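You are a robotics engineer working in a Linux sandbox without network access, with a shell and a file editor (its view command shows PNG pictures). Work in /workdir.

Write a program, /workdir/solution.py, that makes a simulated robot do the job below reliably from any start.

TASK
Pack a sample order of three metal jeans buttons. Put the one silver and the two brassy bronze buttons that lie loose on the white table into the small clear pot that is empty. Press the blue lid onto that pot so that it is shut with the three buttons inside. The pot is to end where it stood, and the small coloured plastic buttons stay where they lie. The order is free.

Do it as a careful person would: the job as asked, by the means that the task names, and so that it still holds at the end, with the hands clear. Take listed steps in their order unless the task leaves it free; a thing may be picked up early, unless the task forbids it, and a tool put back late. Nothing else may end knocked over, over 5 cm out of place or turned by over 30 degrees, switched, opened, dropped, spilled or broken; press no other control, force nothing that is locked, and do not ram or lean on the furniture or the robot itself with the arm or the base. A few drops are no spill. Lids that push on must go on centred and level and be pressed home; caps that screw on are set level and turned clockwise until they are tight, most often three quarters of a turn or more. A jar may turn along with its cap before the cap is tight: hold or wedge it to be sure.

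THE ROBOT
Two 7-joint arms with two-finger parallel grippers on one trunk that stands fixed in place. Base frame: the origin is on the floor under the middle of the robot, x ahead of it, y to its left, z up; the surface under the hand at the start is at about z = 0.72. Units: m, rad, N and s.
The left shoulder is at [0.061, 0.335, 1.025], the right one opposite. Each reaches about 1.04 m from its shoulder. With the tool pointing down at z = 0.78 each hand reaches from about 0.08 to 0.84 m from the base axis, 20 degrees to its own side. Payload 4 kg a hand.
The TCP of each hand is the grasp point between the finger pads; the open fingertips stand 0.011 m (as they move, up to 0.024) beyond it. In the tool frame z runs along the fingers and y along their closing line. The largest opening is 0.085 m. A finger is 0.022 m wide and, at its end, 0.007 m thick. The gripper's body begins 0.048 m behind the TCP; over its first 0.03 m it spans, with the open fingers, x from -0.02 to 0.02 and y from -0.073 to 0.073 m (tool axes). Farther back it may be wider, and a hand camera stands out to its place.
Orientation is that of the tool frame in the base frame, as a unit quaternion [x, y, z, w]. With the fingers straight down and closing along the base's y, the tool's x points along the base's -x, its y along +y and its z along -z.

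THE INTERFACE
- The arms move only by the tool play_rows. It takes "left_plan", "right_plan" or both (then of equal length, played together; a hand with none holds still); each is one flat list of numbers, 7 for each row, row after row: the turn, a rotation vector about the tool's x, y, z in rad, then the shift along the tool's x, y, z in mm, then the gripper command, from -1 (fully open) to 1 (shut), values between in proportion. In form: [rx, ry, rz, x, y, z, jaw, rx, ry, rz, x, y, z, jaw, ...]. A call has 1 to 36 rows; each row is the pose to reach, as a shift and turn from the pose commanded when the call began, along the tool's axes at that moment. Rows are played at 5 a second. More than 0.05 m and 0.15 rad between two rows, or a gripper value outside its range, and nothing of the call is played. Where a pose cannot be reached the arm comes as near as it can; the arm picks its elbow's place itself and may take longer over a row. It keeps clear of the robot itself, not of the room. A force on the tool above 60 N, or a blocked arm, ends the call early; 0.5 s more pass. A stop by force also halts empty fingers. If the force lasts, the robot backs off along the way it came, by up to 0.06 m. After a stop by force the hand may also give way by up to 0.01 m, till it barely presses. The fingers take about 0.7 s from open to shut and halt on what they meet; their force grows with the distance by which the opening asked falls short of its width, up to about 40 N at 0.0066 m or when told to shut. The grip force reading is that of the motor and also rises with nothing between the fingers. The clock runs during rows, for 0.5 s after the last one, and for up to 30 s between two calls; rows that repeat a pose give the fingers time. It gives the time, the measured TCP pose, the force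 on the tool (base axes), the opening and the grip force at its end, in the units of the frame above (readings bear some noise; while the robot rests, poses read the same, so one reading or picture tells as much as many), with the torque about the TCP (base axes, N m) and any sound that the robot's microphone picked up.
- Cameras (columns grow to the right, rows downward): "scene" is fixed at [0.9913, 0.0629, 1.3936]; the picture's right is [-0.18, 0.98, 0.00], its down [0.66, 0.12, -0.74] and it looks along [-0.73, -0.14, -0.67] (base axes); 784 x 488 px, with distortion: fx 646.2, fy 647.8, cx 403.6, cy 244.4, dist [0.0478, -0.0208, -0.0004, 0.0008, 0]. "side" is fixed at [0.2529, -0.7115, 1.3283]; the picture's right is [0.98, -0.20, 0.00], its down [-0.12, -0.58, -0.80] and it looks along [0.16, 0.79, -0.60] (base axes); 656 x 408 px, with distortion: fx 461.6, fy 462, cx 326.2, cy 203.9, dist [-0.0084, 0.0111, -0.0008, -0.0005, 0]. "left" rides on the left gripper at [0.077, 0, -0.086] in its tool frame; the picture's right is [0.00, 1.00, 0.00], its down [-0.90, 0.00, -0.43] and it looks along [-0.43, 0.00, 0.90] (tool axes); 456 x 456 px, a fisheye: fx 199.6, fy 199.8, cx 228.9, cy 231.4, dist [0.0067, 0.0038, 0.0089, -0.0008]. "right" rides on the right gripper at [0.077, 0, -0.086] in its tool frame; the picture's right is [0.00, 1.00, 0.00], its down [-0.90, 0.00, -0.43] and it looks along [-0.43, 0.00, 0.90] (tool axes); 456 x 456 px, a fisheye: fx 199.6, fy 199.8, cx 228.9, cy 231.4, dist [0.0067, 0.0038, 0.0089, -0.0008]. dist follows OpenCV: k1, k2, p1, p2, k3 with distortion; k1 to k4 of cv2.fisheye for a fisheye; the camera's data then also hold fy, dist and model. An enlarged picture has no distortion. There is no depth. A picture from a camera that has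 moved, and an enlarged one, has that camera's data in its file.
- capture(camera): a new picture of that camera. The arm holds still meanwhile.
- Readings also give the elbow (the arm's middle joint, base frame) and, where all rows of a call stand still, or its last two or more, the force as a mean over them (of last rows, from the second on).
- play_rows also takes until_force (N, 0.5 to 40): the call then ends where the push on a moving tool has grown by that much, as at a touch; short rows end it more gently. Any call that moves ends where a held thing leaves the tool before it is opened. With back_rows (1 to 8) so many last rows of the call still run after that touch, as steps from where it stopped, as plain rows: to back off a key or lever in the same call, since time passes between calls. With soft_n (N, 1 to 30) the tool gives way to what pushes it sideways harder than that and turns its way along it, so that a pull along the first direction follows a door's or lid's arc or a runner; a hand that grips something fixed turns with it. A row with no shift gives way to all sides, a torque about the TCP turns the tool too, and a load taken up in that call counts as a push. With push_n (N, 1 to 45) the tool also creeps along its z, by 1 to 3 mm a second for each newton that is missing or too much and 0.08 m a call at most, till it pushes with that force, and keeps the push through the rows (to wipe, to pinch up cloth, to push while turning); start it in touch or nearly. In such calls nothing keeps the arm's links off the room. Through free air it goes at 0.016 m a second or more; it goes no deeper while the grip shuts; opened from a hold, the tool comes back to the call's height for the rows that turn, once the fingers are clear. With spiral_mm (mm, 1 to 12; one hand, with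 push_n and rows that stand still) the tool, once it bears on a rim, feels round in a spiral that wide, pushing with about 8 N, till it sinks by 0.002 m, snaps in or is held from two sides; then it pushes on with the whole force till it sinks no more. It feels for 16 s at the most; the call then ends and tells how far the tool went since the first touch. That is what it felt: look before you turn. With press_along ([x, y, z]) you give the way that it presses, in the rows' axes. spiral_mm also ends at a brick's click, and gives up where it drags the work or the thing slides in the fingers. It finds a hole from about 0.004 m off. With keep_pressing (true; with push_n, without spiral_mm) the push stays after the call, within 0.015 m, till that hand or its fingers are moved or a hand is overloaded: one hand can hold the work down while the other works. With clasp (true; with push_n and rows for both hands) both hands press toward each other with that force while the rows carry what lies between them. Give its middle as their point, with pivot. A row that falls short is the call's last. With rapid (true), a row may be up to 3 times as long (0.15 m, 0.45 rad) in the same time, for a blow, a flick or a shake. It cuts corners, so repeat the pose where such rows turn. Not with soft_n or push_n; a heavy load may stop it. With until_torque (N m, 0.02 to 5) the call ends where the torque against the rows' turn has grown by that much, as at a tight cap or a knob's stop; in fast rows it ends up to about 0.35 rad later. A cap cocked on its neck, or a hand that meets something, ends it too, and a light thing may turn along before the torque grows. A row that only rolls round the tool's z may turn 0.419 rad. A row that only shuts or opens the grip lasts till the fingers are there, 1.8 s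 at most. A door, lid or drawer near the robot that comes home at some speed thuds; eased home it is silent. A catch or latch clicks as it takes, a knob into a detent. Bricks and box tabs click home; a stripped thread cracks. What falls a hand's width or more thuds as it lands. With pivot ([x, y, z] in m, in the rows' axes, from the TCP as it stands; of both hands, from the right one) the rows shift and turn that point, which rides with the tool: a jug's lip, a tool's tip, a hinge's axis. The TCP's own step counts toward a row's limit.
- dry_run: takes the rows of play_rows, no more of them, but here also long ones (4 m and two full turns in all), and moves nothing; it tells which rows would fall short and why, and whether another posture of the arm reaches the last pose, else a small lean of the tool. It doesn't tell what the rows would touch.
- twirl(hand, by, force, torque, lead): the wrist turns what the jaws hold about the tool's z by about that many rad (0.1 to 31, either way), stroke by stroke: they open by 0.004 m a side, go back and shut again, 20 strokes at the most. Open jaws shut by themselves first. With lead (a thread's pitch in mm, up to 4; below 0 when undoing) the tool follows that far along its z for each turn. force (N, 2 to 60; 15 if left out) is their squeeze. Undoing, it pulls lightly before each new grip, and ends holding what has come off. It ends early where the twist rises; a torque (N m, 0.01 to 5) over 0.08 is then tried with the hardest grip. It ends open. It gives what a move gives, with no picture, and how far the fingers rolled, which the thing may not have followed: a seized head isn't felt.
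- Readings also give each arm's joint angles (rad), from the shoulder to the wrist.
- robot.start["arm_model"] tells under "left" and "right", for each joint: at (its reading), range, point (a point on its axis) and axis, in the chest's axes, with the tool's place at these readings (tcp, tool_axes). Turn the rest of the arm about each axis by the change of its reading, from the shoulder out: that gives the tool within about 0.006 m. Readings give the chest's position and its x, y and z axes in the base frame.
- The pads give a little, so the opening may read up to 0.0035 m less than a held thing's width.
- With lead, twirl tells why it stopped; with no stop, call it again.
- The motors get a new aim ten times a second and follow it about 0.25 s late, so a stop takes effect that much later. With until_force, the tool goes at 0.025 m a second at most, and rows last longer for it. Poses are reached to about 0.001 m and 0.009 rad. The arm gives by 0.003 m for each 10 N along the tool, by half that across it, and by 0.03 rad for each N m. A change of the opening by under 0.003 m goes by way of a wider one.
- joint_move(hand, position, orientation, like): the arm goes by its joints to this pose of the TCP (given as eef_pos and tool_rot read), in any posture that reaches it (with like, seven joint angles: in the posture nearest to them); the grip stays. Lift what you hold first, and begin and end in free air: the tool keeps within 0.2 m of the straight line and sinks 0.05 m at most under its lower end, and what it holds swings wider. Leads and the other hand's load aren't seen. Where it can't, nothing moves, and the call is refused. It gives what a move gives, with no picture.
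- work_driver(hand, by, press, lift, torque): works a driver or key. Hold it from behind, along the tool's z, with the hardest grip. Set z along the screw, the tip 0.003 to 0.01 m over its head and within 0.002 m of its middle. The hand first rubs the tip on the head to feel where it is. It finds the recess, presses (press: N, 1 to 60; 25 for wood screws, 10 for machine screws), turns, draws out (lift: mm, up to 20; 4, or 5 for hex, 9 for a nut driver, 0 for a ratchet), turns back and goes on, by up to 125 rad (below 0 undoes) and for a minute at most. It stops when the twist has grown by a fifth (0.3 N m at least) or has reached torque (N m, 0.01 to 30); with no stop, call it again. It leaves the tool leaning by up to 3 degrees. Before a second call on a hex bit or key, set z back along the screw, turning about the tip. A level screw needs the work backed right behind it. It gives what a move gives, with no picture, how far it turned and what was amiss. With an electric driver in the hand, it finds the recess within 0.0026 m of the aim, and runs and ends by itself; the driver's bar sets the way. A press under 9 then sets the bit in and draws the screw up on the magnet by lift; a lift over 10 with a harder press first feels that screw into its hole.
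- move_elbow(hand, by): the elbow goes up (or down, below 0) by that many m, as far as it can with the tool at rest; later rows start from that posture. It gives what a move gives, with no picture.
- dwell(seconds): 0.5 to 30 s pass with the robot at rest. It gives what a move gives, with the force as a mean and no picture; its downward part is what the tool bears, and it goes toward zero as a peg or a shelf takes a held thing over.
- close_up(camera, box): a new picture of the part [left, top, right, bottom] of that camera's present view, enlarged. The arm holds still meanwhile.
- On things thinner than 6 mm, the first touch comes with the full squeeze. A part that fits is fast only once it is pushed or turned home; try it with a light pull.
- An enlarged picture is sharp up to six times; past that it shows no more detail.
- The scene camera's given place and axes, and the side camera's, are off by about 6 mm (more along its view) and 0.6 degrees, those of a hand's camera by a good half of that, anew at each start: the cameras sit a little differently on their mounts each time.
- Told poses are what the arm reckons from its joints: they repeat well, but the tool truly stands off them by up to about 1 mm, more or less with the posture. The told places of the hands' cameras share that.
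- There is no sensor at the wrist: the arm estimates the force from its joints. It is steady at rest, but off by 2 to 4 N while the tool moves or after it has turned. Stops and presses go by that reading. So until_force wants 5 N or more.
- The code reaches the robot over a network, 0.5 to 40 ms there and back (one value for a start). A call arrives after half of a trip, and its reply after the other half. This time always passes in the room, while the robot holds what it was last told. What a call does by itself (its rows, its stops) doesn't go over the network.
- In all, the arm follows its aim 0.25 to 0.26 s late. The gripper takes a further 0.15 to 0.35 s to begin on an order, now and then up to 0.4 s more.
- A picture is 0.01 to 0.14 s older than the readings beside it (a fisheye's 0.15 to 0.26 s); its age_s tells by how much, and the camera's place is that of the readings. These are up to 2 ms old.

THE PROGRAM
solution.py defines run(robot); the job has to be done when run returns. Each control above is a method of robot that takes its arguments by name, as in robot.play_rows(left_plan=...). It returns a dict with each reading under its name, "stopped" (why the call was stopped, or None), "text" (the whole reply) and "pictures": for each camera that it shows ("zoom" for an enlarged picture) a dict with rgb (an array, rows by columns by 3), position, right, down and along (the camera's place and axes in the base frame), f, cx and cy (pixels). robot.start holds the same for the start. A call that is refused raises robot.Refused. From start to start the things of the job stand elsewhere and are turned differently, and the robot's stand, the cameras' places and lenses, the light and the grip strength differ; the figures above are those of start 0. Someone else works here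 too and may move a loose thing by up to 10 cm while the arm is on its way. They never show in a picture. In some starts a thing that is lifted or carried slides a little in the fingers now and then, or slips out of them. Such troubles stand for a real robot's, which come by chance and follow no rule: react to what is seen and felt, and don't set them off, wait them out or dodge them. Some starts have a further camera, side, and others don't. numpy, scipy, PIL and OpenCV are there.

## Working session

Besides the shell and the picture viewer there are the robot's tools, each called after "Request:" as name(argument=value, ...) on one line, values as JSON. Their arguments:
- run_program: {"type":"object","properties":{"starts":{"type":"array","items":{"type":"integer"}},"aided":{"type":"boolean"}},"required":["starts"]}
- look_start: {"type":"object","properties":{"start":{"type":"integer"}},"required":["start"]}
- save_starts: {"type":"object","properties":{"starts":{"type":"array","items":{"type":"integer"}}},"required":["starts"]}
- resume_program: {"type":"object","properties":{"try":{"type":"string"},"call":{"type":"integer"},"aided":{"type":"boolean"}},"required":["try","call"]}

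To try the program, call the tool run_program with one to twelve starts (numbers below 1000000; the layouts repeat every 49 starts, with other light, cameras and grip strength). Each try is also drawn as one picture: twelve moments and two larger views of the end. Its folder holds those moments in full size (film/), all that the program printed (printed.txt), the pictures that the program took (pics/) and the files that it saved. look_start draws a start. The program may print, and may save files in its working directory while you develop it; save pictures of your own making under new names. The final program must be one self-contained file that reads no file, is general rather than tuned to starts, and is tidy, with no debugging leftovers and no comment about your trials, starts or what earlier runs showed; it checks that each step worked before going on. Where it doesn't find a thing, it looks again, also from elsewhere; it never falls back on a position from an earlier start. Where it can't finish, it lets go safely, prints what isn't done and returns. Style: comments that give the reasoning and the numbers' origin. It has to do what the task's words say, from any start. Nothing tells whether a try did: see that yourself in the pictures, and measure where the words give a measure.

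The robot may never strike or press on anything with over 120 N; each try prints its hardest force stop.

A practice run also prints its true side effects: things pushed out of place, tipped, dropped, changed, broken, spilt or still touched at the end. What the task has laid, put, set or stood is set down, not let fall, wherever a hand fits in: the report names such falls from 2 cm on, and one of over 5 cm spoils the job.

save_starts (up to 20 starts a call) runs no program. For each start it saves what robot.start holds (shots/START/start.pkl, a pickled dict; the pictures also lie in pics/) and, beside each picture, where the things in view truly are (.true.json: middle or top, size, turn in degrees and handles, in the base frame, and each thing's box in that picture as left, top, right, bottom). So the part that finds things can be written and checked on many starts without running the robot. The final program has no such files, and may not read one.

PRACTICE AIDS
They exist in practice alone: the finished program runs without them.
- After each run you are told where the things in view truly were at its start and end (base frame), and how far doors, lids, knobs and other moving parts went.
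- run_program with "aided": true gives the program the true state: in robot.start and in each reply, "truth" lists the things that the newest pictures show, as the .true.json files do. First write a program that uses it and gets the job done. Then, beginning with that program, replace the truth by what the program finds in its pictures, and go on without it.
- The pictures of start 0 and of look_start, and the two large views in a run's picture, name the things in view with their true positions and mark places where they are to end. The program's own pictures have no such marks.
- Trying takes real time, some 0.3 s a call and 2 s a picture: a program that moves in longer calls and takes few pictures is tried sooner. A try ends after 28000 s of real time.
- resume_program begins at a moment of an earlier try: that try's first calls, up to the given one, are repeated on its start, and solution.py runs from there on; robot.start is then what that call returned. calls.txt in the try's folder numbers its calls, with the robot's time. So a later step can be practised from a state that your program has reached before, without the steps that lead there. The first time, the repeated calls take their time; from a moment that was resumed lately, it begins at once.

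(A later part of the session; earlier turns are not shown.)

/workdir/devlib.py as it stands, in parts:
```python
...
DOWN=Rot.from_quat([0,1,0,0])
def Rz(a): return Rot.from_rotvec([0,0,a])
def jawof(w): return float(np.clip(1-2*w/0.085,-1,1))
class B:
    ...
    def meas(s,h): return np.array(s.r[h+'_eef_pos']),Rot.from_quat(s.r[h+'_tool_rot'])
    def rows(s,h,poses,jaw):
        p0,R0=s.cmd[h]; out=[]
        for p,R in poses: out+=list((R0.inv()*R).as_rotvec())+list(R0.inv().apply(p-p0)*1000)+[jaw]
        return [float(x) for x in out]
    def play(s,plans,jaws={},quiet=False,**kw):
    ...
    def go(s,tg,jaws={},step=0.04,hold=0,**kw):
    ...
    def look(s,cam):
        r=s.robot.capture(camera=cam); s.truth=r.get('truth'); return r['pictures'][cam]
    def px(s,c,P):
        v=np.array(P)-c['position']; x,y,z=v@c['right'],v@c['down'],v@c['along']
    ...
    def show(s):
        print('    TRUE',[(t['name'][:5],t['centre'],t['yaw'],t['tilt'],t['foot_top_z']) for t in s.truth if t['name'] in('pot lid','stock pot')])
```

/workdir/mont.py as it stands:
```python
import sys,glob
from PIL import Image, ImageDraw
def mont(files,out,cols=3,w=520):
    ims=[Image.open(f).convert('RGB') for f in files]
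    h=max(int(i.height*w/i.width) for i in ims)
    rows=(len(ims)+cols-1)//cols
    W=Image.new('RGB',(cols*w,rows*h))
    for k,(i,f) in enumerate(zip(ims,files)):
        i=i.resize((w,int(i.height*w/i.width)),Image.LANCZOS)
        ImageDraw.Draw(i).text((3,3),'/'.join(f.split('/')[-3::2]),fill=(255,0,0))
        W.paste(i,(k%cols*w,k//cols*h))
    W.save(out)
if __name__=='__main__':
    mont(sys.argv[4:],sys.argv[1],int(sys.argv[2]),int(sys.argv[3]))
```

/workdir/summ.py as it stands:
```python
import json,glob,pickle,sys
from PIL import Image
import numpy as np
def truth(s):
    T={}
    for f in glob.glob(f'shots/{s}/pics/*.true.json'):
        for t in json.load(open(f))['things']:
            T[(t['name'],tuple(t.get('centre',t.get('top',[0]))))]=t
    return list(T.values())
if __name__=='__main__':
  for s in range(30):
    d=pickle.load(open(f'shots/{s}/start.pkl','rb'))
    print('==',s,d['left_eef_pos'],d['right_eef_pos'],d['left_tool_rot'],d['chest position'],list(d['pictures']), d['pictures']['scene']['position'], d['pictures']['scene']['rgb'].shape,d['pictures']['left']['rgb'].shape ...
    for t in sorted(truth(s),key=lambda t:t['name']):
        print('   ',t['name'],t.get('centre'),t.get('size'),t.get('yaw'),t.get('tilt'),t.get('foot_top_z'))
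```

```bash
cd /workdir
cat > reach.py <<'E'
import numpy as np
from summ import *
EZ=np.array([0,0,1.])
def wrist(c,ang,side,t,l,w=0.015+0.0):
    f=np.array([np.cos(ang),np.sin(ang),0]); u=np.cross(EZ,f)*side
    up=np.cos(l)*EZ-np.sin(l)*f
    back=np.sin(t)*u+np.cos(t)*up
    inward=-np.cos(t)*u+np.sin(t)*up
    return np.array(c)+u*0.05+inward*w+0.333*back
SH={1:np.array([.061,.335,1.025]),-1:np.array([.061,-.335,1.025])}
def need(c,ang,t,l): return max(np.linalg.norm(wrist(c,ang,s,t,l)-SH[s]) for s in(1,-1))
pots=[]
for s in range(30):
    p=[t for t in truth(s) if t['name']=='stock pot'][0]; pots.append((p['centre'][:2]+[0.765],np.radians(p['yaw'])))
for t in (25,30,35,40,45):
  for l in (0,10,15,20,25,30):
    T,L=np.radians([t,l])
    def best(c,y):
        a=(y+np.pi/4)%(np.pi/2)-np.pi/4
        return min(need(c,b,T,L) for b in (a,a+np.pi/2,a-np.pi/2) if abs(b)<np.radians(60))
    act=[best(c,y) for c,y in pots]
    anyy=[max(best(c,y) for y in np.radians(np.arange(0,90,5))) for c,_ in pots]
    print(t,l,'actual worst',np.round(sorted(act)[-3:],3),'any yaw',np.round(sorted(anyy)[-4:],3), 'extreme',round(max(best([.75,-.35,.765],y) for y in np.radians(np.arange(0,90,5))),3),'lid',round(need([.62,.25,.725],0,T,L),3))
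E
python3 reach.py
```

```text
25 0 actual worst [0.766 0.785 0.814] any yaw [0.813 0.815 0.817 0.868] extreme 0.943 lid 0.692
25 10 actual worst [0.731 0.746 0.761] any yaw [0.759 0.764 0.767 0.814] extreme 0.89 lid 0.65
25 15 actual worst [0.705 0.735 0.755] any yaw [0.737 0.737 0.743 0.788] extreme 0.863 lid 0.629
25 20 actual worst [0.679 0.709 0.764] any yaw [0.719 0.723 0.724 0.764] extreme 0.837 lid 0.61
25 25 actual worst [0.654 0.684 0.752] any yaw [0.698 0.701 0.717 0.757] extreme 0.827 lid 0.592
25 30 actual worst [0.654 0.66  0.728] any yaw [0.679 0.692 0.709 0.747] extreme 0.82 lid 0.576
30 0 actual worst [0.782 0.789 0.81 ] any yaw [0.814 0.814 0.826 0.865] extreme 0.941 lid 0.677
30 10 actual worst [0.731 0.759 0.766] any yaw [0.762 0.775 0.779 0.813] extreme 0.89 lid 0.635
30 15 actual worst [0.705 0.734 0.756] any yaw [0.737 0.756 0.756 0.788] extreme 0.864 lid 0.615
30 20 actual worst [0.68  0.709 0.747] any yaw [0.721 0.732 0.736 0.763] extreme 0.839 lid 0.596
30 25 actual worst [0.657 0.685 0.747] any yaw [0.706 0.716 0.718 0.747] extreme 0.818 lid 0.579
30 30 actual worst [0.634 0.662 0.734] any yaw [0.7   0.701 0.704 0.738] extreme 0.81 lid 0.563
35 0 actual worst [0.78  0.807 0.811] any yaw [0.812 0.825 0.836 0.863] extreme 0.94 lid 0.663
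35 10 actual worst [0.731 0.758 0.79 ] any yaw [0.774 0.788 0.793 0.814] extreme 0.891 lid 0.623
35 15 actual worst [0.707 0.734 0.781] any yaw [0.758 0.767 0.774 0.79 ] extreme 0.867 lid 0.603
35 20 actual worst [0.684 0.711 0.773] any yaw [0.741 0.753 0.756 0.773] extreme 0.851 lid 0.585
35 25 actual worst [0.661 0.688 0.764] any yaw [0.72  0.739 0.741 0.764] extreme 0.841 lid 0.568
35 30 actual worst [0.64  0.667 0.742] any yaw [0.7   0.721 0.724 0.742] extreme 0.82 lid 0.552
40 0 actual worst [0.78  0.806 0.832] any yaw [0.824 0.841 0.846 0.862] extreme 0.939 lid 0.651
40 10 actual worst [0.734 0.76  0.813] any yaw [0.794 0.802 0.81  0.816] extreme 0.893 lid 0.613
40 15 actual worst [0.711 0.737 0.805] any yaw [0.776 0.789 0.793 0.805] extreme 0.883 lid 0.594
40 20 actual worst [0.689 0.715 0.794] any yaw [0.755 0.776 0.777 0.794] extreme 0.871 lid 0.577
40 25 actual worst [0.668 0.694 0.773] any yaw [0.736 0.757 0.761 0.773] extreme 0.852 lid 0.56
40 30 actual worst [0.648 0.674 0.753] any yaw [0.719 0.738 0.747 0.766] extreme 0.845 lid 0.545
45 0 actual worst [0.78  0.805 0.852] any yaw [0.841 0.848 0.86  0.862] extreme 0.94 lid 0.642
45 10 actual worst [0.737 0.762 0.835] any yaw [0.808 0.822 0.827 0.835] extreme 0.914 lid 0.605
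45 15 actual worst [0.717 0.741 0.823] any yaw [0.789 0.81  0.812 0.823] extreme 0.9 lid 0.588
45 20 actual worst [0.696 0.721 0.803] any yaw [0.771 0.791 0.797 0.805] extreme 0.884 lid 0.571
45 25 actual worst [0.677 0.702 0.783] any yaw [0.755 0.773 0.783 0.798] extreme 0.877 lid 0.556
45 30 actual worst [0.659 0.683 0.765] any yaw [0.743 0.757 0.77  0.79 ] extreme 0.868 lid 0.542
```

```bash
cd /workdir; cat > e4.py <<'E'
EZ=np.array([0,0,1.])
def ori(ang,side,t,l):
    f=np.array([np.cos(ang),np.sin(ang),0]); u=np.cross(EZ,f)*side
    up=np.cos(l)*EZ-np.sin(l)*f; x=np.cos(l)*f+np.sin(l)*EZ
    z=-(np.sin(t)*u+np.cos(t)*up)
    return Rot.from_matrix(np.c_[x,np.cross(z,x),z])
def run(robot):
    b=B(robot); h='right'; q=dict(quiet=True)
    b.go({h:([0.48,-0.22,0.9],DOWN*Rz(1.6))},{h:1},**q)
    b.go({h:([0.48,-0.22,0.8],DOWN*Rz(np.pi))},**q)
    for w,L in ((0,[(0,0),(5,0),(10,0),(20,0),(30,0),(45,0),(0,5),(0,10),(0,20),(0,30),(0,45),(20,20),(20,35)]),(0.03,[(0,0),(20,0),(40,0),(0,30),(30,30)])):
      for t,l in L:
        R=ori(0,-1,*np.radians([t,l])); d=R.inv().apply(-EZ)
        model=abs(d[0])*0.011+abs(d[1])*(0.007+w/2)+d[2]*(0.0235 if w==0 else 0.0231)
        P=np.array([0.48,-0.22,0.72+model])
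        b.go({h:(P+EZ*0.02,R)},{h:jawof(w)},**q)
        b.go({h:(P+EZ*0.004,R)},hold=2,**q)
        r=robot.play_rows(right_plan=b.rows(h,[(P+EZ*(0.004-0.0015*i),R) for i in range(1,14)],b.jaw[h]),until_force=5); b.r=r; b.cmd[h]=b.meas(h)
        print(w,t,l,'support',round((b.meas(h)[0][2]-0.72)*1000,1),'box model',round(model*1000,1),r[h+'_opening'],bool(r['stopped']))
        b.go({h:(P+EZ*0.02,R)},**q)
E
cat devlib.py e4.py > solution.py
```

```text
(no output)
```

Request:
run_program(starts=[0])

```text
start 0: the program ran to its end; ended at 96 s after 74 calls; force stops 0; side effects: none; picture: runs/010_start0/film.png
truly, at the start (base frame, m): 20 mm jeans button middle [0.38, 0.067, 0.724], turned 15.0 degrees; stock pot middle [0.576, -0.052, 0.742], turned -18.0 degrees; 17 mm bronze jeans button middle [0.456, 0.113, 0.724], turned 33.0 degrees; 17 mm bronze jeans button middle [0.413, -0.319, 0.724], turned 109.0 degrees; folded cloth middle [0.637, -0.488, 0.722], its own corners [[0.762, -0.606, 0.721], [0.762, -0.363, 0.721], [0.696, -0.362, 0.722], [0.686, -0.614, 0.721]], 61% lying open; 13 mm shank button middle [0.75, -0.16, 0.723], turned 140.0 degrees; pot lid middle [0.57, 0.2, 0.725], turned 90.0 degrees; 14 mm shank button middle [0.84, -0.305, 0.723], turned 172.0 degrees; marker cap middle [0.715, 0.11, 0.73], turned 80.0 degrees; big button tub middle [0.836, -0.531, 0.764], turned 88.0 degrees
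truly, at the end (base frame, m): 20 mm jeans button middle [0.38, 0.067, 0.724], turned 15.0 degrees; stock pot middle [0.576, -0.052, 0.742], turned -18.0 degrees; 17 mm bronze jeans button middle [0.456, 0.113, 0.724], turned 33.0 degrees; 17 mm bronze jeans button middle [0.413, -0.319, 0.724], turned 109.0 degrees; 13 mm shank button middle [0.75, -0.16, 0.723], turned 140.0 degrees; folded cloth middle [0.637, -0.488, 0.722], its own corners [[0.762, -0.606, 0.721], [0.762, -0.363, 0.721], [0.696, -0.362, 0.722], [0.686, -0.614, 0.721]], 61% lying open; 14 mm shank button middle [0.84, -0.305, 0.723], turned 172.0 degrees; pot lid middle [0.57, 0.2, 0.725], turned 90.0 degrees; marker cap middle [0.715, 0.11, 0.73], turned 80.0 degrees; 20 mm bronze jeans button middle [0.837, 0.014, 0.727], turned -150.0 degrees; marker pen middle [0.764, 0.103, 0.729], turned 80.0 degrees; 20 mm bronze jeans button middle [0.837, 0.036, 0.727], turned -98.0 degrees; digital scale middle [0.915, -0.15, 0.729], turned 86.0 degrees; sorting pot middle [0.855, 0.025, 0.742], turned 84.0 degrees
0 0 0 support 23.7 box model 23.5 0.0 True
0 5 0 support 24.0 box model 24.0 0.0 True
0 10 0 support 23.6 box model 24.4 0.0 True
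0 20 0 support 23.7 box model 24.5 0.0 True
0 30 0 support 22.6 box model 23.9 0.0 True
0 45 0 support 19.4 box model 21.6 0.0 True
0 0 5 support 24.6 box model 24.4 0.0 True
0 0 10 support 25.2 box model 25.1 0.0 True
0 0 20 support 26.2 box model 25.8 0.0 True
0 0 30 support 26.2 box model 25.9 0.0 True
0 0 45 support 23.6 box model 24.4 0.0 True
0 20 20 support 25.2 box model 26.8 0.0 True
0 20 35 support 24.8 box model 26.4 0.0 True
0.03 0 0 support 23.0 box model 23.1 0.03 True
0.03 20 0 support 28.1 box model 29.2 0.03 True
0.03 40 0 support 30.2 box model 31.8 0.0296 True
0.03 0 30 support 25.1 box model 25.5 0.03 True
0.03 30 30 support 30.9 box model 32.4 0.03 True
```

```bash
cd /workdir
cat > e5.py <<'E'
EZ=np.array([0,0,1.])
S={'left':1,'right':-1}
def grip(side,t,l):
    u=np.array([0,side,0.]); f=np.array([1.,0,0])
    up=np.cos(l)*EZ-np.sin(l)*f; x=np.cos(l)*f+np.sin(l)*EZ
    z=-(np.sin(t)*u+np.cos(t)*up); inward=-np.cos(t)*u+np.sin(t)*up
    h0=0.0008+0.0084*np.sin(t)*np.cos(l); L=min(0.022,(0.009-h0)/max(np.sin(l),1e-3))
    contact=u*0.05+EZ*(h0+L/2*np.sin(l))
    return contact-x*(L/2-0.011)-inward*0.0042-z*0.0237,Rot.from_matrix(np.c_[x,np.cross(z,x),z])
def hands(G,c,R,gap): return {h:(np.array(c)+R.apply(G[h][0]+[0,S[h]*gap,0]),R*G[h][1]) for h in S}
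def choose(lid,ly,pot,py):
    out=[]
    for k in range(-2,3):
        a=(py+np.pi/4)%(np.pi/2)-np.pi/4+k*np.pi/2
        if abs(a)>np.radians(68): continue
        cost=np.degrees(abs(a))**2/8; G={}; tl={}
        for h in S:
            best=None
            for t in range(10,41,5):
                for l in range(0,41,5):
                    p,R=grip(S[h],*np.radians([t,l])); w=p-R.apply([0,0,0.31])
                    d=max(np.linalg.norm(c+Rz(y).apply(w+[0,S[h]*0.01,0])-[.061,.335*S[h],1.025]) for c,y in((lid,ly),(np.r_[pot[:2],0.765],a)))
                    c=(t-25)**2+(l-20)**2/2+(max(0,d-0.69)*1000)**2
                    if best is None or c<best[0]: best=(c,(p,R),(t,l,round(d,3)))
            cost+=best[0]; G[h]=best[1]; tl[h]=best[2]
        out.append((cost,a,G,tl))
    return sorted(out,key=lambda o:o[0])
def wrapq(a): return (a+np.pi/4)%(np.pi/2)-np.pi/4
def run(robot):
    b=B(robot); q=dict(quiet=True); rng=np.random.default_rng(int(robot.start['left_eef_pos'][0]*1e4))
    b.go({h:(b.cmd[h][0],DOWN*Rz(-1.6*S[h])) for h in S},{h:1 for h in S},**q)
    b.go({h:(b.cmd[h][0],DOWN*Rz(-np.pi)) for h in S},**q)
    def path(fr,hold=0,**kw):
        H=[hands(G,*f) for f in fr+[fr[-1]]*hold]; return b.play({h:[x[h] for x in H] for h in S},**kw)
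    def tr(n):
        t=b.T(n)[0]; return np.array(t['centre']),np.radians(t['yaw'])
    lid,ly=tr('pot lid'); pot,py=tr('stock pot'); lid[2]=0.72; ly=wrapq(ly); home=lid.copy()
    opts=choose(lid,ly,pot,py); print([(round(o[0]),round(np.degrees(o[1])),o[3]) for o in opts])
    _,a0,G,_=opts[0]; g=-0.004
    b.go(hands(G,lid+EZ*0.08,Rz(ly),0.06),**q)
    for k in range(4):
        b.go(hands(G,lid+EZ*0.015,Rz(ly),0.008),step=0.02,**q)
        b.go(hands(G,lid,Rz(ly),0.008),step=0.004,**q)
        b.go(hands(G,lid,Rz(ly),g),step=0.002,**q)
        b.go(hands(G,lid+EZ*0.056,Rz(ly),g),step=0.01,**q)
        off=rng.choice([-1,1],3)*[0.0025,0.0025,np.radians(2.5)]
        a=a0+wrapq(py-a0)+off[2]; C=np.r_[pot[:2],0.765]+Rz(a).apply([off[0],off[1],0])
        d=Rz(a).apply([1,1,0.]); tilt=lambda al:Rot.from_rotvec(np.cross(EZ,d)/np.sqrt(2)*np.radians(al))*Rz(a)
        n=16; A=lid+EZ*0.056; Bp=C+EZ*0.011
        path([(A+(Bp-A)*s,Rz(ly+(a-ly)*s),g) for s in (1-np.cos(np.arange(1,n+1)/n*np.pi))/2],hold=1,**q)
        b.look('left'); t=b.T('pot lid')[0]; print('trial',k,'off',off*[1000,1000,57.3],'held err',(np.array(t['centre'])-Bp-[0,0,.0047])*1000,round(np.degrees(wrapq(np.radians(t['yaw'])-a)),1),t['tilt'])
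        D=0.004
        fr=[(C+d*D*s+EZ*(0.011-0.004*s),tilt(5*s),g) for s in(.33,.66,1)]
        fr+=[(C+d*D+EZ*z,tilt(5),g) for z in(0.005,0.003,0.0015,0.0015)]
        fr+=[(C+d*D*s+EZ*0.0015,tilt(5),g) for s in np.linspace(0.75,-1,8)]
        fr+=[(C-d*D+EZ*0.0015,tilt(5),g)]
        fr+=[(C-d*(D-0.0005*s)+EZ*(0.0015-0.005*s),tilt(5*(1-s)),g) for s in np.linspace(1/6,1,6)]
        E=C-d*(D-0.0005)-EZ*0.0045
        fr+=[(E,Rz(a),g)]
        path(fr,hold=2,**q)
        b.go(hands(G,E,Rz(a),0.01),step=0.002,**q)
        b.look('left'); b.show()
        pot,py=tr('stock pot'); l2,y2=tr('pot lid'); l2[2]=E[2]; y2=a+wrapq(y2-a)
        if b.T('pot lid')[0]['foot_top_z'][0]<0.7595 and b.T('pot lid')[0]['tilt']==0: print('snapped'); break
        b.go(hands(G,l2,Rz(y2),0.01),step=0.002,**q); b.go(hands(G,l2,Rz(y2),g),step=0.002,**q)
        A=l2+EZ*0.02; b.go(hands(G,A,Rz(y2),g),step=0.004,**q); Bp=home+EZ*0.06
        path([(A+(Bp-A)*s,Rz(y2*(1-s)),g) for s in (1-np.cos(np.arange(1,n+1)/n*np.pi))/2],**q)
        b.go(hands(G,home+EZ*0.001,Rz(0),g),step=0.008,**q); b.go(hands(G,home+EZ*0.001,Rz(0),0.01),step=0.003,**q)
        b.look('left'); lid,ly=tr('pot lid'); lid[2]=0.72; ly=wrapq(ly); pot,py=tr('stock pot') if b.T('stock pot') else (pot,py)
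E
python3 - <<'E'
s=open('/workdir/devlib.py').read()
s=s.replace("s.truth=r.get('truth'); return r['pictures'][cam]","s.upd(r); return r['pictures'][cam]").replace("; s.truth=r.get('truth')\n","; s.upd(r)\n")
s+='''    def upd(s,r):
        new=r.get('truth') or []; names={t['name'] for t in new}; s.truth=new+[t for t in (s.truth or []) if t['name'] not in names]
'''
open('/workdir/devlib.py','w').write(s)
E
cat devlib.py e5.py > solution.py
```

```text
(no output)
```

Request:
run_program(starts=[21,11,24], aided=true)

```text
start 21: the program crashed; ended at 3 s after 1 calls; force stops 0; side effects: none; picture: runs/011_start21/film.png
truly, at the start (base frame, m): 20 mm jeans button middle [0.401, -0.293, 0.724], turned -124.0 degrees; stock pot middle [0.675, -0.325, 0.742], turned 55.0 degrees; 17 mm bronze jeans button middle [0.375, -0.138, 0.724], turned -152.0 degrees; 17 mm bronze jeans button middle [0.362, 0.037, 0.724], turned -102.0 degrees; pot lid middle [0.57, 0.1, 0.725], turned 90.0 degrees; folded cloth middle [0.638, -0.588, 0.722], its own corners [[0.762, -0.706, 0.721], [0.762, -0.463, 0.721], [0.696, -0.462, 0.722], [0.687, -0.714, 0.721]], 61% lying open
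truly, at the end (base frame, m): 20 mm jeans button middle [0.401, -0.293, 0.724], turned -124.0 degrees; stock pot middle [0.675, -0.325, 0.742], turned 55.0 degrees; 17 mm bronze jeans button middle [0.375, -0.138, 0.724], turned -152.0 degrees; 17 mm bronze jeans button middle [0.362, 0.037, 0.724], turned -102.0 degrees; pot lid middle [0.57, 0.1, 0.725], turned 90.0 degrees; folded cloth middle [0.638, -0.588, 0.722], its own corners [[0.762, -0.706, 0.721], [0.762, -0.463, 0.721], [0.696, -0.462, 0.722], [0.687, -0.714, 0.721]], 61% lying open
    {'right hand out of reach, approached as far as the arm can': 'row 10 (row 10: joint 6, 7 at its end (1 is at the shoulder); short by 0.001 m and 0.052 rad)'}
    left [0.649, 0.346, -0.183, 1.459, 0.059, 1.344, 0.97] [0.1761, 0.249, 1.421]
    right [0.532, 1.08, 2.14, 1.6, -0.991, 2.049, -3.067] [0.3901, -0.1529, 1.2179]
Traceback (most recent call last):
  File "solution.py", line 87, in run
    b.go({h:(b.cmd[h][0],DOWN*Rz(-1.6*S[h])) for h in S},{h:1 for h in S},**q)
    ~~~~^^^^^^^^^^^^^^^^^^^^^^^^^^^^^^^^^^^^^^^^^^^^^^^^^^^^^^^^^^^^^^^^^^^^^^
  File "solution.py", line 40, in go
    return s.play(plans,jaws,**kw)
           ~~~~~~^^^^^^^^^^^^^^^^^
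  File "solution.py", line 29, in play
    if 'out of reach' in r['text']: s.joints(); raise RuntimeError('short')
                                                ^^^^^^^^^^^^^^^^^^^^^^^^^^^
RuntimeError: short

start 11: the program ran to its end; ended at 131 s after 67 calls; force stops 1, the hardest at 63 N; side effects: stock pot copper was pushed out of place; stock pot copper/cap is still touched; picture: runs/011_start11/film.png
truly, at the start (base frame, m): 20 mm jeans button middle [0.331, -0.219, 0.724], turned 26.0 degrees; stock pot middle [0.722, 0.054, 0.742], turned -158.0 degrees; 17 mm bronze jeans button middle [0.384, 0.016, 0.724], turned -9.0 degrees; 17 mm bronze jeans button middle [0.533, -0.21, 0.724], turned 168.0 degrees; pot lid middle [0.62, 0.25, 0.725], turned 90.0 degrees; marker cap middle [0.765, 0.16, 0.73], turned 80.0 degrees; packing slip middle [0.77, 0.245, 0.72], its own corners [[0.807, 0.193, 0.72], [0.807, 0.297, 0.72], [0.733, 0.297, 0.72], [0.733, 0.193, 0.72]], 100% lying open; marker pen middle [0.814, 0.153, 0.729], turned 80.0 degrees; folded cloth middle [0.687, -0.438, 0.722], its own corners [[0.812, -0.556, 0.721], [0.812, -0.313, 0.721], [0.746, -0.312, 0.722], [0.736, -0.564, 0.721]], 61% lying open; 13 mm shank button middle [0.8, -0.11, 0.723], turned 140.0 degrees
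truly, at the end (base frame, m): 20 mm jeans button middle [0.331, -0.219, 0.724], turned 26.0 degrees; stock pot middle [0.628, 0.253, 0.743], turned -179.0 degrees; 17 mm bronze jeans button middle [0.384, 0.016, 0.724], turned -9.0 degrees; 17 mm bronze jeans button middle [0.533, -0.21, 0.724], turned 168.0 degrees; pot lid middle [0.628, 0.253, 0.764], turned 91.0 degrees; marker cap middle [0.765, 0.16, 0.73], turned 80.0 degrees; packing slip middle [0.77, 0.245, 0.72], its own corners [[0.807, 0.193, 0.72], [0.807, 0.297, 0.72], [0.733, 0.297, 0.72], [0.733, 0.193, 0.72]], 100% lying open; marker pen middle [0.814, 0.153, 0.729], turned 80.0 degrees; 20 mm bronze jeans button middle [0.887, 0.086, 0.727], turned -98.0 degrees; 20 mm bronze jeans button middle [0.887, 0.064, 0.727], turned -150.0 degrees; ink pad middle [0.9, 0.245, 0.728], turned 90.0 degrees; sorting pot middle [0.905, 0.075, 0.742], turned 84.0 degrees; 20 mm bronze jeans button middle [0.905, 0.075, 0.727], turned 104.0 degrees; 20 mm bronze jeans button middle [0.923, 0.086, 0.727], turned 12.0 degrees; 13 mm shank button middle [0.8, -0.11, 0.723], turned 140.0 degrees; 14 mm shank button middle [1.012, 0.073, 0.726], turned -126.0 degrees
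[(61, 22, {'left': (25, 20, np.float64(0.51)), 'right': (25, 20, np.float64(0.666))}), (1070, -68, {'left': (10, 40, np.float64(0.698)), 'right': (25, 20, np.float64(0.597))})]
trial 0 off [ 2.5    -2.5    -2.5002] held err [ 0.8089 -0.4779  0.3   ] -0.5 1
    TRUE [('stock', [0.718, 0.045, 0.742], -157.0, 0, [0.72, 0.765]), ('pot l', [0.725, 0.046, 0.77], 109.0, 7, [0.757, 0.782])]
trial 1 off [-2.5     2.5     2.5002] held err [ 0.3116 -0.2382 -0.7   ] -0.5 2
    TRUE [('stock', [0.715, 0.032, 0.742], -157.0, 0, [0.72, 0.765]), ('pot l', [0.715, 0.037, 0.769], 115.0, 6, [0.757, 0.781])]
trial 2 off [ 2.5     2.5    -2.5002] held err [ 0.5902 -0.2423 -0.7   ] -0.5 2
    TRUE [('stock', [0.715, 0.03, 0.742], -159.0, 0, [0.72, 0.765]), ('pot l', [0.715, 0.031, 0.765], 111.0, 0, [0.76, 0.769])]
trial 3 off [-2.5    -2.5    -2.5002] held err [ 0.5775 -0.8359 -0.7   ] -0.5 2
    TRUE [('stock', [0.714, 0.025, 0.742], -159.0, 0, [0.72, 0.765]), ('pot l', [0.71, 0.023, 0.768], 109.0, 5, [0.757, 0.778])]
   STOP stopped in row 8 (left hand): the force on the tool passed its limit a
    {'stops so far': '1, the hardest at 63 N'}
   STOP stopped in row 13 (right hand): the arm was blocked (hand on something
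    {'heard': 'snap', 'stops so far': '2, the hardest at 63 N'}

start 24: the program crashed; ended at 2 s after 1 calls; force stops 0; side effects: none; picture: runs/011_start24/film.png
truly, at the start (base frame, m): 20 mm jeans button middle [0.431, -0.328, 0.724], turned -166.0 degrees; stock pot middle [0.624, -0.309, 0.742], turned -119.0 degrees; 17 mm bronze jeans button middle [0.376, 0.05, 0.724], turned 121.0 degrees; 17 mm bronze jeans button middle [0.306, -0.076, 0.724], turned 177.0 degrees; pot lid middle [0.52, 0.1, 0.725], turned 90.0 degrees; folded cloth middle [0.588, -0.588, 0.722], its own corners [[0.712, -0.706, 0.721], [0.712, -0.463, 0.721], [0.646, -0.462, 0.722], [0.637, -0.714, 0.721]], 61% lying open; 13 mm shank button middle [0.7, -0.26, 0.723], turned 140.0 degrees; marker cap middle [0.665, 0.01, 0.73], turned 80.0 degrees; packing slip middle [0.67, 0.095, 0.72], its own corners [[0.707, 0.043, 0.72], [0.707, 0.147, 0.72], [0.633, 0.147, 0.72], [0.633, 0.043, 0.72]], 100% lying open; 14 mm shank button middle [0.79, -0.404, 0.723], turned 172.0 degrees
truly, at the end (base frame, m): 20 mm jeans button middle [0.431, -0.328, 0.724], turned -166.0 degrees; stock pot middle [0.624, -0.309, 0.742], turned -119.0 degrees; 17 mm bronze jeans button middle [0.376, 0.05, 0.724], turned 121.0 degrees; 17 mm bronze jeans button middle [0.306, -0.076, 0.724], turned 177.0 degrees; pot lid middle [0.52, 0.1, 0.725], turned 90.0 degrees; folded cloth middle [0.588, -0.588, 0.722], its own corners [[0.712, -0.706, 0.721], [0.712, -0.463, 0.721], [0.646, -0.462, 0.722], [0.637, -0.714, 0.721]], 61% lying open; 13 mm shank button middle [0.7, -0.26, 0.723], turned 140.0 degrees; marker cap middle [0.665, 0.01, 0.73], turned 80.0 degrees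; packing slip middle [0.67, 0.095, 0.72], its own corners [[0.707, 0.043, 0.72], [0.707, 0.147, 0.72], [0.633, 0.147, 0.72], [0.633, 0.043, 0.72]], 100% lying open; 14 mm shank button middle [0.79, -0.404, 0.723], turned 172.0 degrees
    {'right hand out of reach, approached as far as the arm can': 'row 9 (row 9: joint 6, 7 at its end (1 is at the shoulder); short by 0.001 m and 0.122 rad)'}
    left [0.572, 0.312, -0.227, 1.539, 0.07, 1.302, 1.134] [0.1701, 0.2649, 1.4258]
    right [0.562, 1.075, 2.059, 1.461, -1.066, 2.051, -3.065] [0.383, -0.1439, 1.22]
Traceback (most recent call last):
  File "solution.py", line 87, in run
    b.go({h:(b.cmd[h][0],DOWN*Rz(-1.6*S[h])) for h in S},{h:1 for h in S},**q)
    ~~~~^^^^^^^^^^^^^^^^^^^^^^^^^^^^^^^^^^^^^^^^^^^^^^^^^^^^^^^^^^^^^^^^^^^^^^
  File "solution.py", line 40, in go
    return s.play(plans,jaws,**kw)
           ~~~~~~^^^^^^^^^^^^^^^^^
  File "solution.py", line 29, in play
    if 'out of reach' in r['text']: s.joints(); raise RuntimeError('short')
                                                ^^^^^^^^^^^^^^^^^^^^^^^^^^^
RuntimeError: short
```

```bash
cd /workdir
python3 - <<'E'
import pickle,numpy as np
for s in range(30):
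    d=pickle.load(open(f'shots/{s}/start.pkl','rb'))
    if s<4 or abs(d['right_joint angles'][2])>1.5 or abs(d['left_joint angles'][2])>1.5 or d['right_joint angles'][6]<0 or d['left_joint angles'][6]<0: print(s,d['left_joint angles'],d['right_joint angles'])
E
cat > e6.py <<'E'
EZ=np.array([0,0,1.]); S={'left':1,'right':-1}
def run(robot):
    b=B(robot)
    for h in S:
        r=robot.joint_move(hand=h,position=[0.45,0.25*S[h],1.0],orientation=[1,0,0,0],like=[0,0.4,-0.3,1.5,0.1,1.3,-0.3]); b.r=r
        print({k:v for k,v in r.items() if k.startswith(h) or not k.startswith(('left','right','chest','text'))})
        b.cmd[h]=(np.array([0.45,0.25*S[h],1.0]),Rot.from_quat([1,0,0,0]))
    print(robot.dry_run(left_plan=b.rows('left',[(np.array([.5,.1,.9]),Rot.from_quat([1,0,0,0])),(np.array([.7,-.4,.8]),Rot.from_quat([1,0,0,0]))],-1)))
    print(robot.dry_run(left_plan=b.rows('left',[(np.array([.5,.1,.9]),Rot.from_quat([1,0,0,0]))],-1)))
    print(robot.dry_run(left_plan=b.rows('left',[(np.array([.5,.03,.9]),Rot.from_quat([1,0,0,0]))],-1),right_plan=b.rows('right',[(np.array([.5,-.03,.9]),Rot.from_quat([1,0,0,0]))],-1)))
E
cat devlib.py e6.py > solution.py
```

```text
0 [0.126, 0.34, -0.527, 1.398, 0.169, 1.449, 2.496] [-0.471, 0.689, -1.023, 1.436, 0.59, 1.342, 2.557]
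1 [-0.014, 0.565, -0.675, 1.325, 0.349, 1.368, 2.489] [-0.829, 0.644, -1.541, 1.588, 0.644, 1.539, 2.41]
2 [-0.099, 0.264, -0.648, 1.532, 0.161, 1.4, 2.583] [-0.745, 0.644, -1.477, 1.569, 0.642, 1.515, 2.393]
3 [0.03, 0.358, -0.656, 1.429, 0.218, 1.426, 2.456] [-0.298, 0.546, -0.88, 1.543, 0.436, 1.258, 2.498]
6 [0.297, 0.374, -0.375, 1.295, 0.134, 1.497, 2.482] [0.503, 0.386, 0.969, 1.503, -0.319, 1.417, -2.66]
9 [0.171, 0.602, -0.525, 1.189, 0.29, 1.424, 2.48] [0.489, 0.703, 1.201, 1.463, -0.656, 1.419, -2.414]
13 [0.244, 0.634, -0.461, 1.183, 0.272, 1.384, 2.464] [0.67, 0.398, 1.271, 1.55, -0.382, 1.475, -2.525]
15 [0.232, 0.618, -0.464, 1.173, 0.265, 1.408, 2.478] [0.414, 0.689, 1.175, 1.386, -0.63, 1.471, -2.407]
16 [0.243, 0.422, -0.48, 1.408, 0.195, 1.358, 2.414] [-0.81, 0.667, -1.539, 1.613, 0.667, 1.517, 2.381]
18 [0.846, 0.351, 0.098, 1.541, -0.035, 1.25, 2.4] [-0.099, 0.469, 0.649, 1.363, -0.281, 1.401, -2.398]
19 [0.358, 0.483, -0.36, 1.478, 0.176, 1.213, 2.398] [0.042, 0.504, 0.695, 1.436, -0.325, 1.318, -2.468]
20 [0.667, 0.304, -0.093, 1.578, 0.028, 1.262, 2.377] [0.426, 0.349, 0.904, 1.628, -0.286, 1.302, -2.616]
21 [0.475, 0.374, -0.443, 1.454, 0.161, 1.351, 2.215] [0.525, 0.34, 1.07, 1.599, -0.3, 1.382, -2.566]
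22 [0.257, 0.637, -0.426, 1.23, 0.257, 1.326, 2.473] [0.522, 0.672, 1.225, 1.407, -0.63, 1.492, -2.464]
23 [-0.086, 0.325, -0.738, 1.449, 0.216, 1.454, 2.491] [-0.81, 0.656, -1.532, 1.6, 0.658, 1.524, 2.391]
24 [0.415, 0.333, -0.45, 1.538, 0.147, 1.304, 2.26] [0.574, 0.506, 1.19, 1.464, -0.469, 1.482, -2.529]
25 [0.445, 0.485, -0.284, 1.388, 0.136, 1.288, 2.405] [0.682, 0.321, 1.093, 1.513, -0.284, 1.48, -2.724]
26 [0.761, 0.347, -0.047, 1.419, 0.021, 1.377, 2.337] [0.468, 0.335, 0.976, 1.548, -0.276, 1.407, -2.615]
27 [0.693, 0.316, -0.099, 1.447, 0.031, 1.379, 2.347] [0.407, 0.616, 1.192, 1.312, -0.565, 1.571, -2.429]
29 [0.625, 0.497, -0.026, 1.396, 0.014, 1.248, 2.491] [0.483, 0.347, 0.979, 1.494, -0.29, 1.452, -2.639]
```

Request:
run_program(starts=[21])

```text
start 21: the program ran to its end; ended at 15 s after 5 calls; force stops 0; side effects: none; picture: runs/012_start21/film.png
truly, at the start (base frame, m): 20 mm jeans button middle [0.401, -0.293, 0.724], turned -124.0 degrees; stock pot middle [0.675, -0.325, 0.742], turned 55.0 degrees; 17 mm bronze jeans button middle [0.375, -0.138, 0.724], turned -152.0 degrees; 17 mm bronze jeans button middle [0.362, 0.037, 0.724], turned -102.0 degrees; pot lid middle [0.57, 0.1, 0.725], turned 90.0 degrees; folded cloth middle [0.638, -0.588, 0.722], its own corners [[0.762, -0.706, 0.721], [0.762, -0.463, 0.721], [0.696, -0.462, 0.722], [0.687, -0.714, 0.721]], 61% lying open
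truly, at the end (base frame, m): 20 mm jeans button middle [0.401, -0.293, 0.724], turned -124.0 degrees; stock pot middle [0.675, -0.325, 0.742], turned 55.0 degrees; 17 mm bronze jeans button middle [0.375, -0.138, 0.724], turned -152.0 degrees; 17 mm bronze jeans button middle [0.362, 0.037, 0.724], turned -102.0 degrees; pot lid middle [0.57, 0.1, 0.725], turned 90.0 degrees; 13 mm shank button middle [0.75, -0.26, 0.723], turned 140.0 degrees; packing slip middle [0.72, 0.095, 0.72], its own corners [[0.757, 0.043, 0.72], [0.757, 0.147, 0.72], [0.683, 0.147, 0.72], [0.683, 0.043, 0.72]], 100% lying open; marker cap middle [0.715, 0.01, 0.73], turned 80.0 degrees
{'stopped': None, 'clock': 8.1, 'left_eef_pos': [0.4499, 0.2498, 1.0], 'left_tool_rot': [1.0, 0.0, 0.0, 0.003], 'left_contact_force': [2.7, -0.4, -3.0], 'left_ft_torque': [0.18, 0.23, 0.35], 'left_opening': 0.0852, 'left_grip_force': 0.0, 'left_joint angles': [-0.124, 0.29, -0.417, 1.698, 0.12, 1.178, -0.323], 'left_elbow': [0.1761, 0.351, 1.429], 'pictures': {}}
{'stopped': None, 'clock': 15.2, 'right_eef_pos': [0.4498, -0.25, 1.0002], 'right_tool_rot': [1.0, -0.001, -0.003, -0.001], 'right_contact_force': [-0.7, 5.8, 0.1], 'right_ft_torque': [-1.46, 0.17, -0.23], 'right_opening': 0.0852, 'right_grip_force': 0.1, 'right_joint angles': [-0.131, 0.295, -0.431, 1.693, 0.129, 1.185, -0.333], 'right_elbow': [0.1781, -0.352, 1.428], 'pictures': {}}
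{'stopped': None, 'text': 'left hand would fall short: row 2 (row 2: joint 4 at its end (1 is at the shoulder); short by 0.272 m and 0.0 rad; no clear posture reaches the last pose from here)', 'left hand would fall short': 'row 2 (row 2: joint 4 at its end (1 is at the shoulder); short by 0.272 m and 0.0 rad; no clear posture reaches the last pose from here)', 'pictures': {}}
{'stopped': None, 'text': 'every row is in reach', 'every row is in reach': '', 'pictures': {}}
{'stopped': None, 'text': 'left hand would fall short: row 1 (row 1: the arm would meet the other arm; short by 0.012 m and 0.0 rad; another posture of the arm reaches the last pose)\nright hand would fall short: row 1 (row 1: the arm would meet the other arm; short by 0.025 m and 0.0 rad; another posture of the arm reaches the last pose)', 'left hand would fall short': 'row 1 (row 1: the arm would meet the other arm; short by 0.012 m and 0.0 rad; another posture of the arm reaches the last pose)', 'right hand would fall short': 'row 1 (row 1: the arm would meet the other arm; short by 0.025 m and 0.0 rad; another posture of the arm reaches the last pose)', 'pictures': {}}
```

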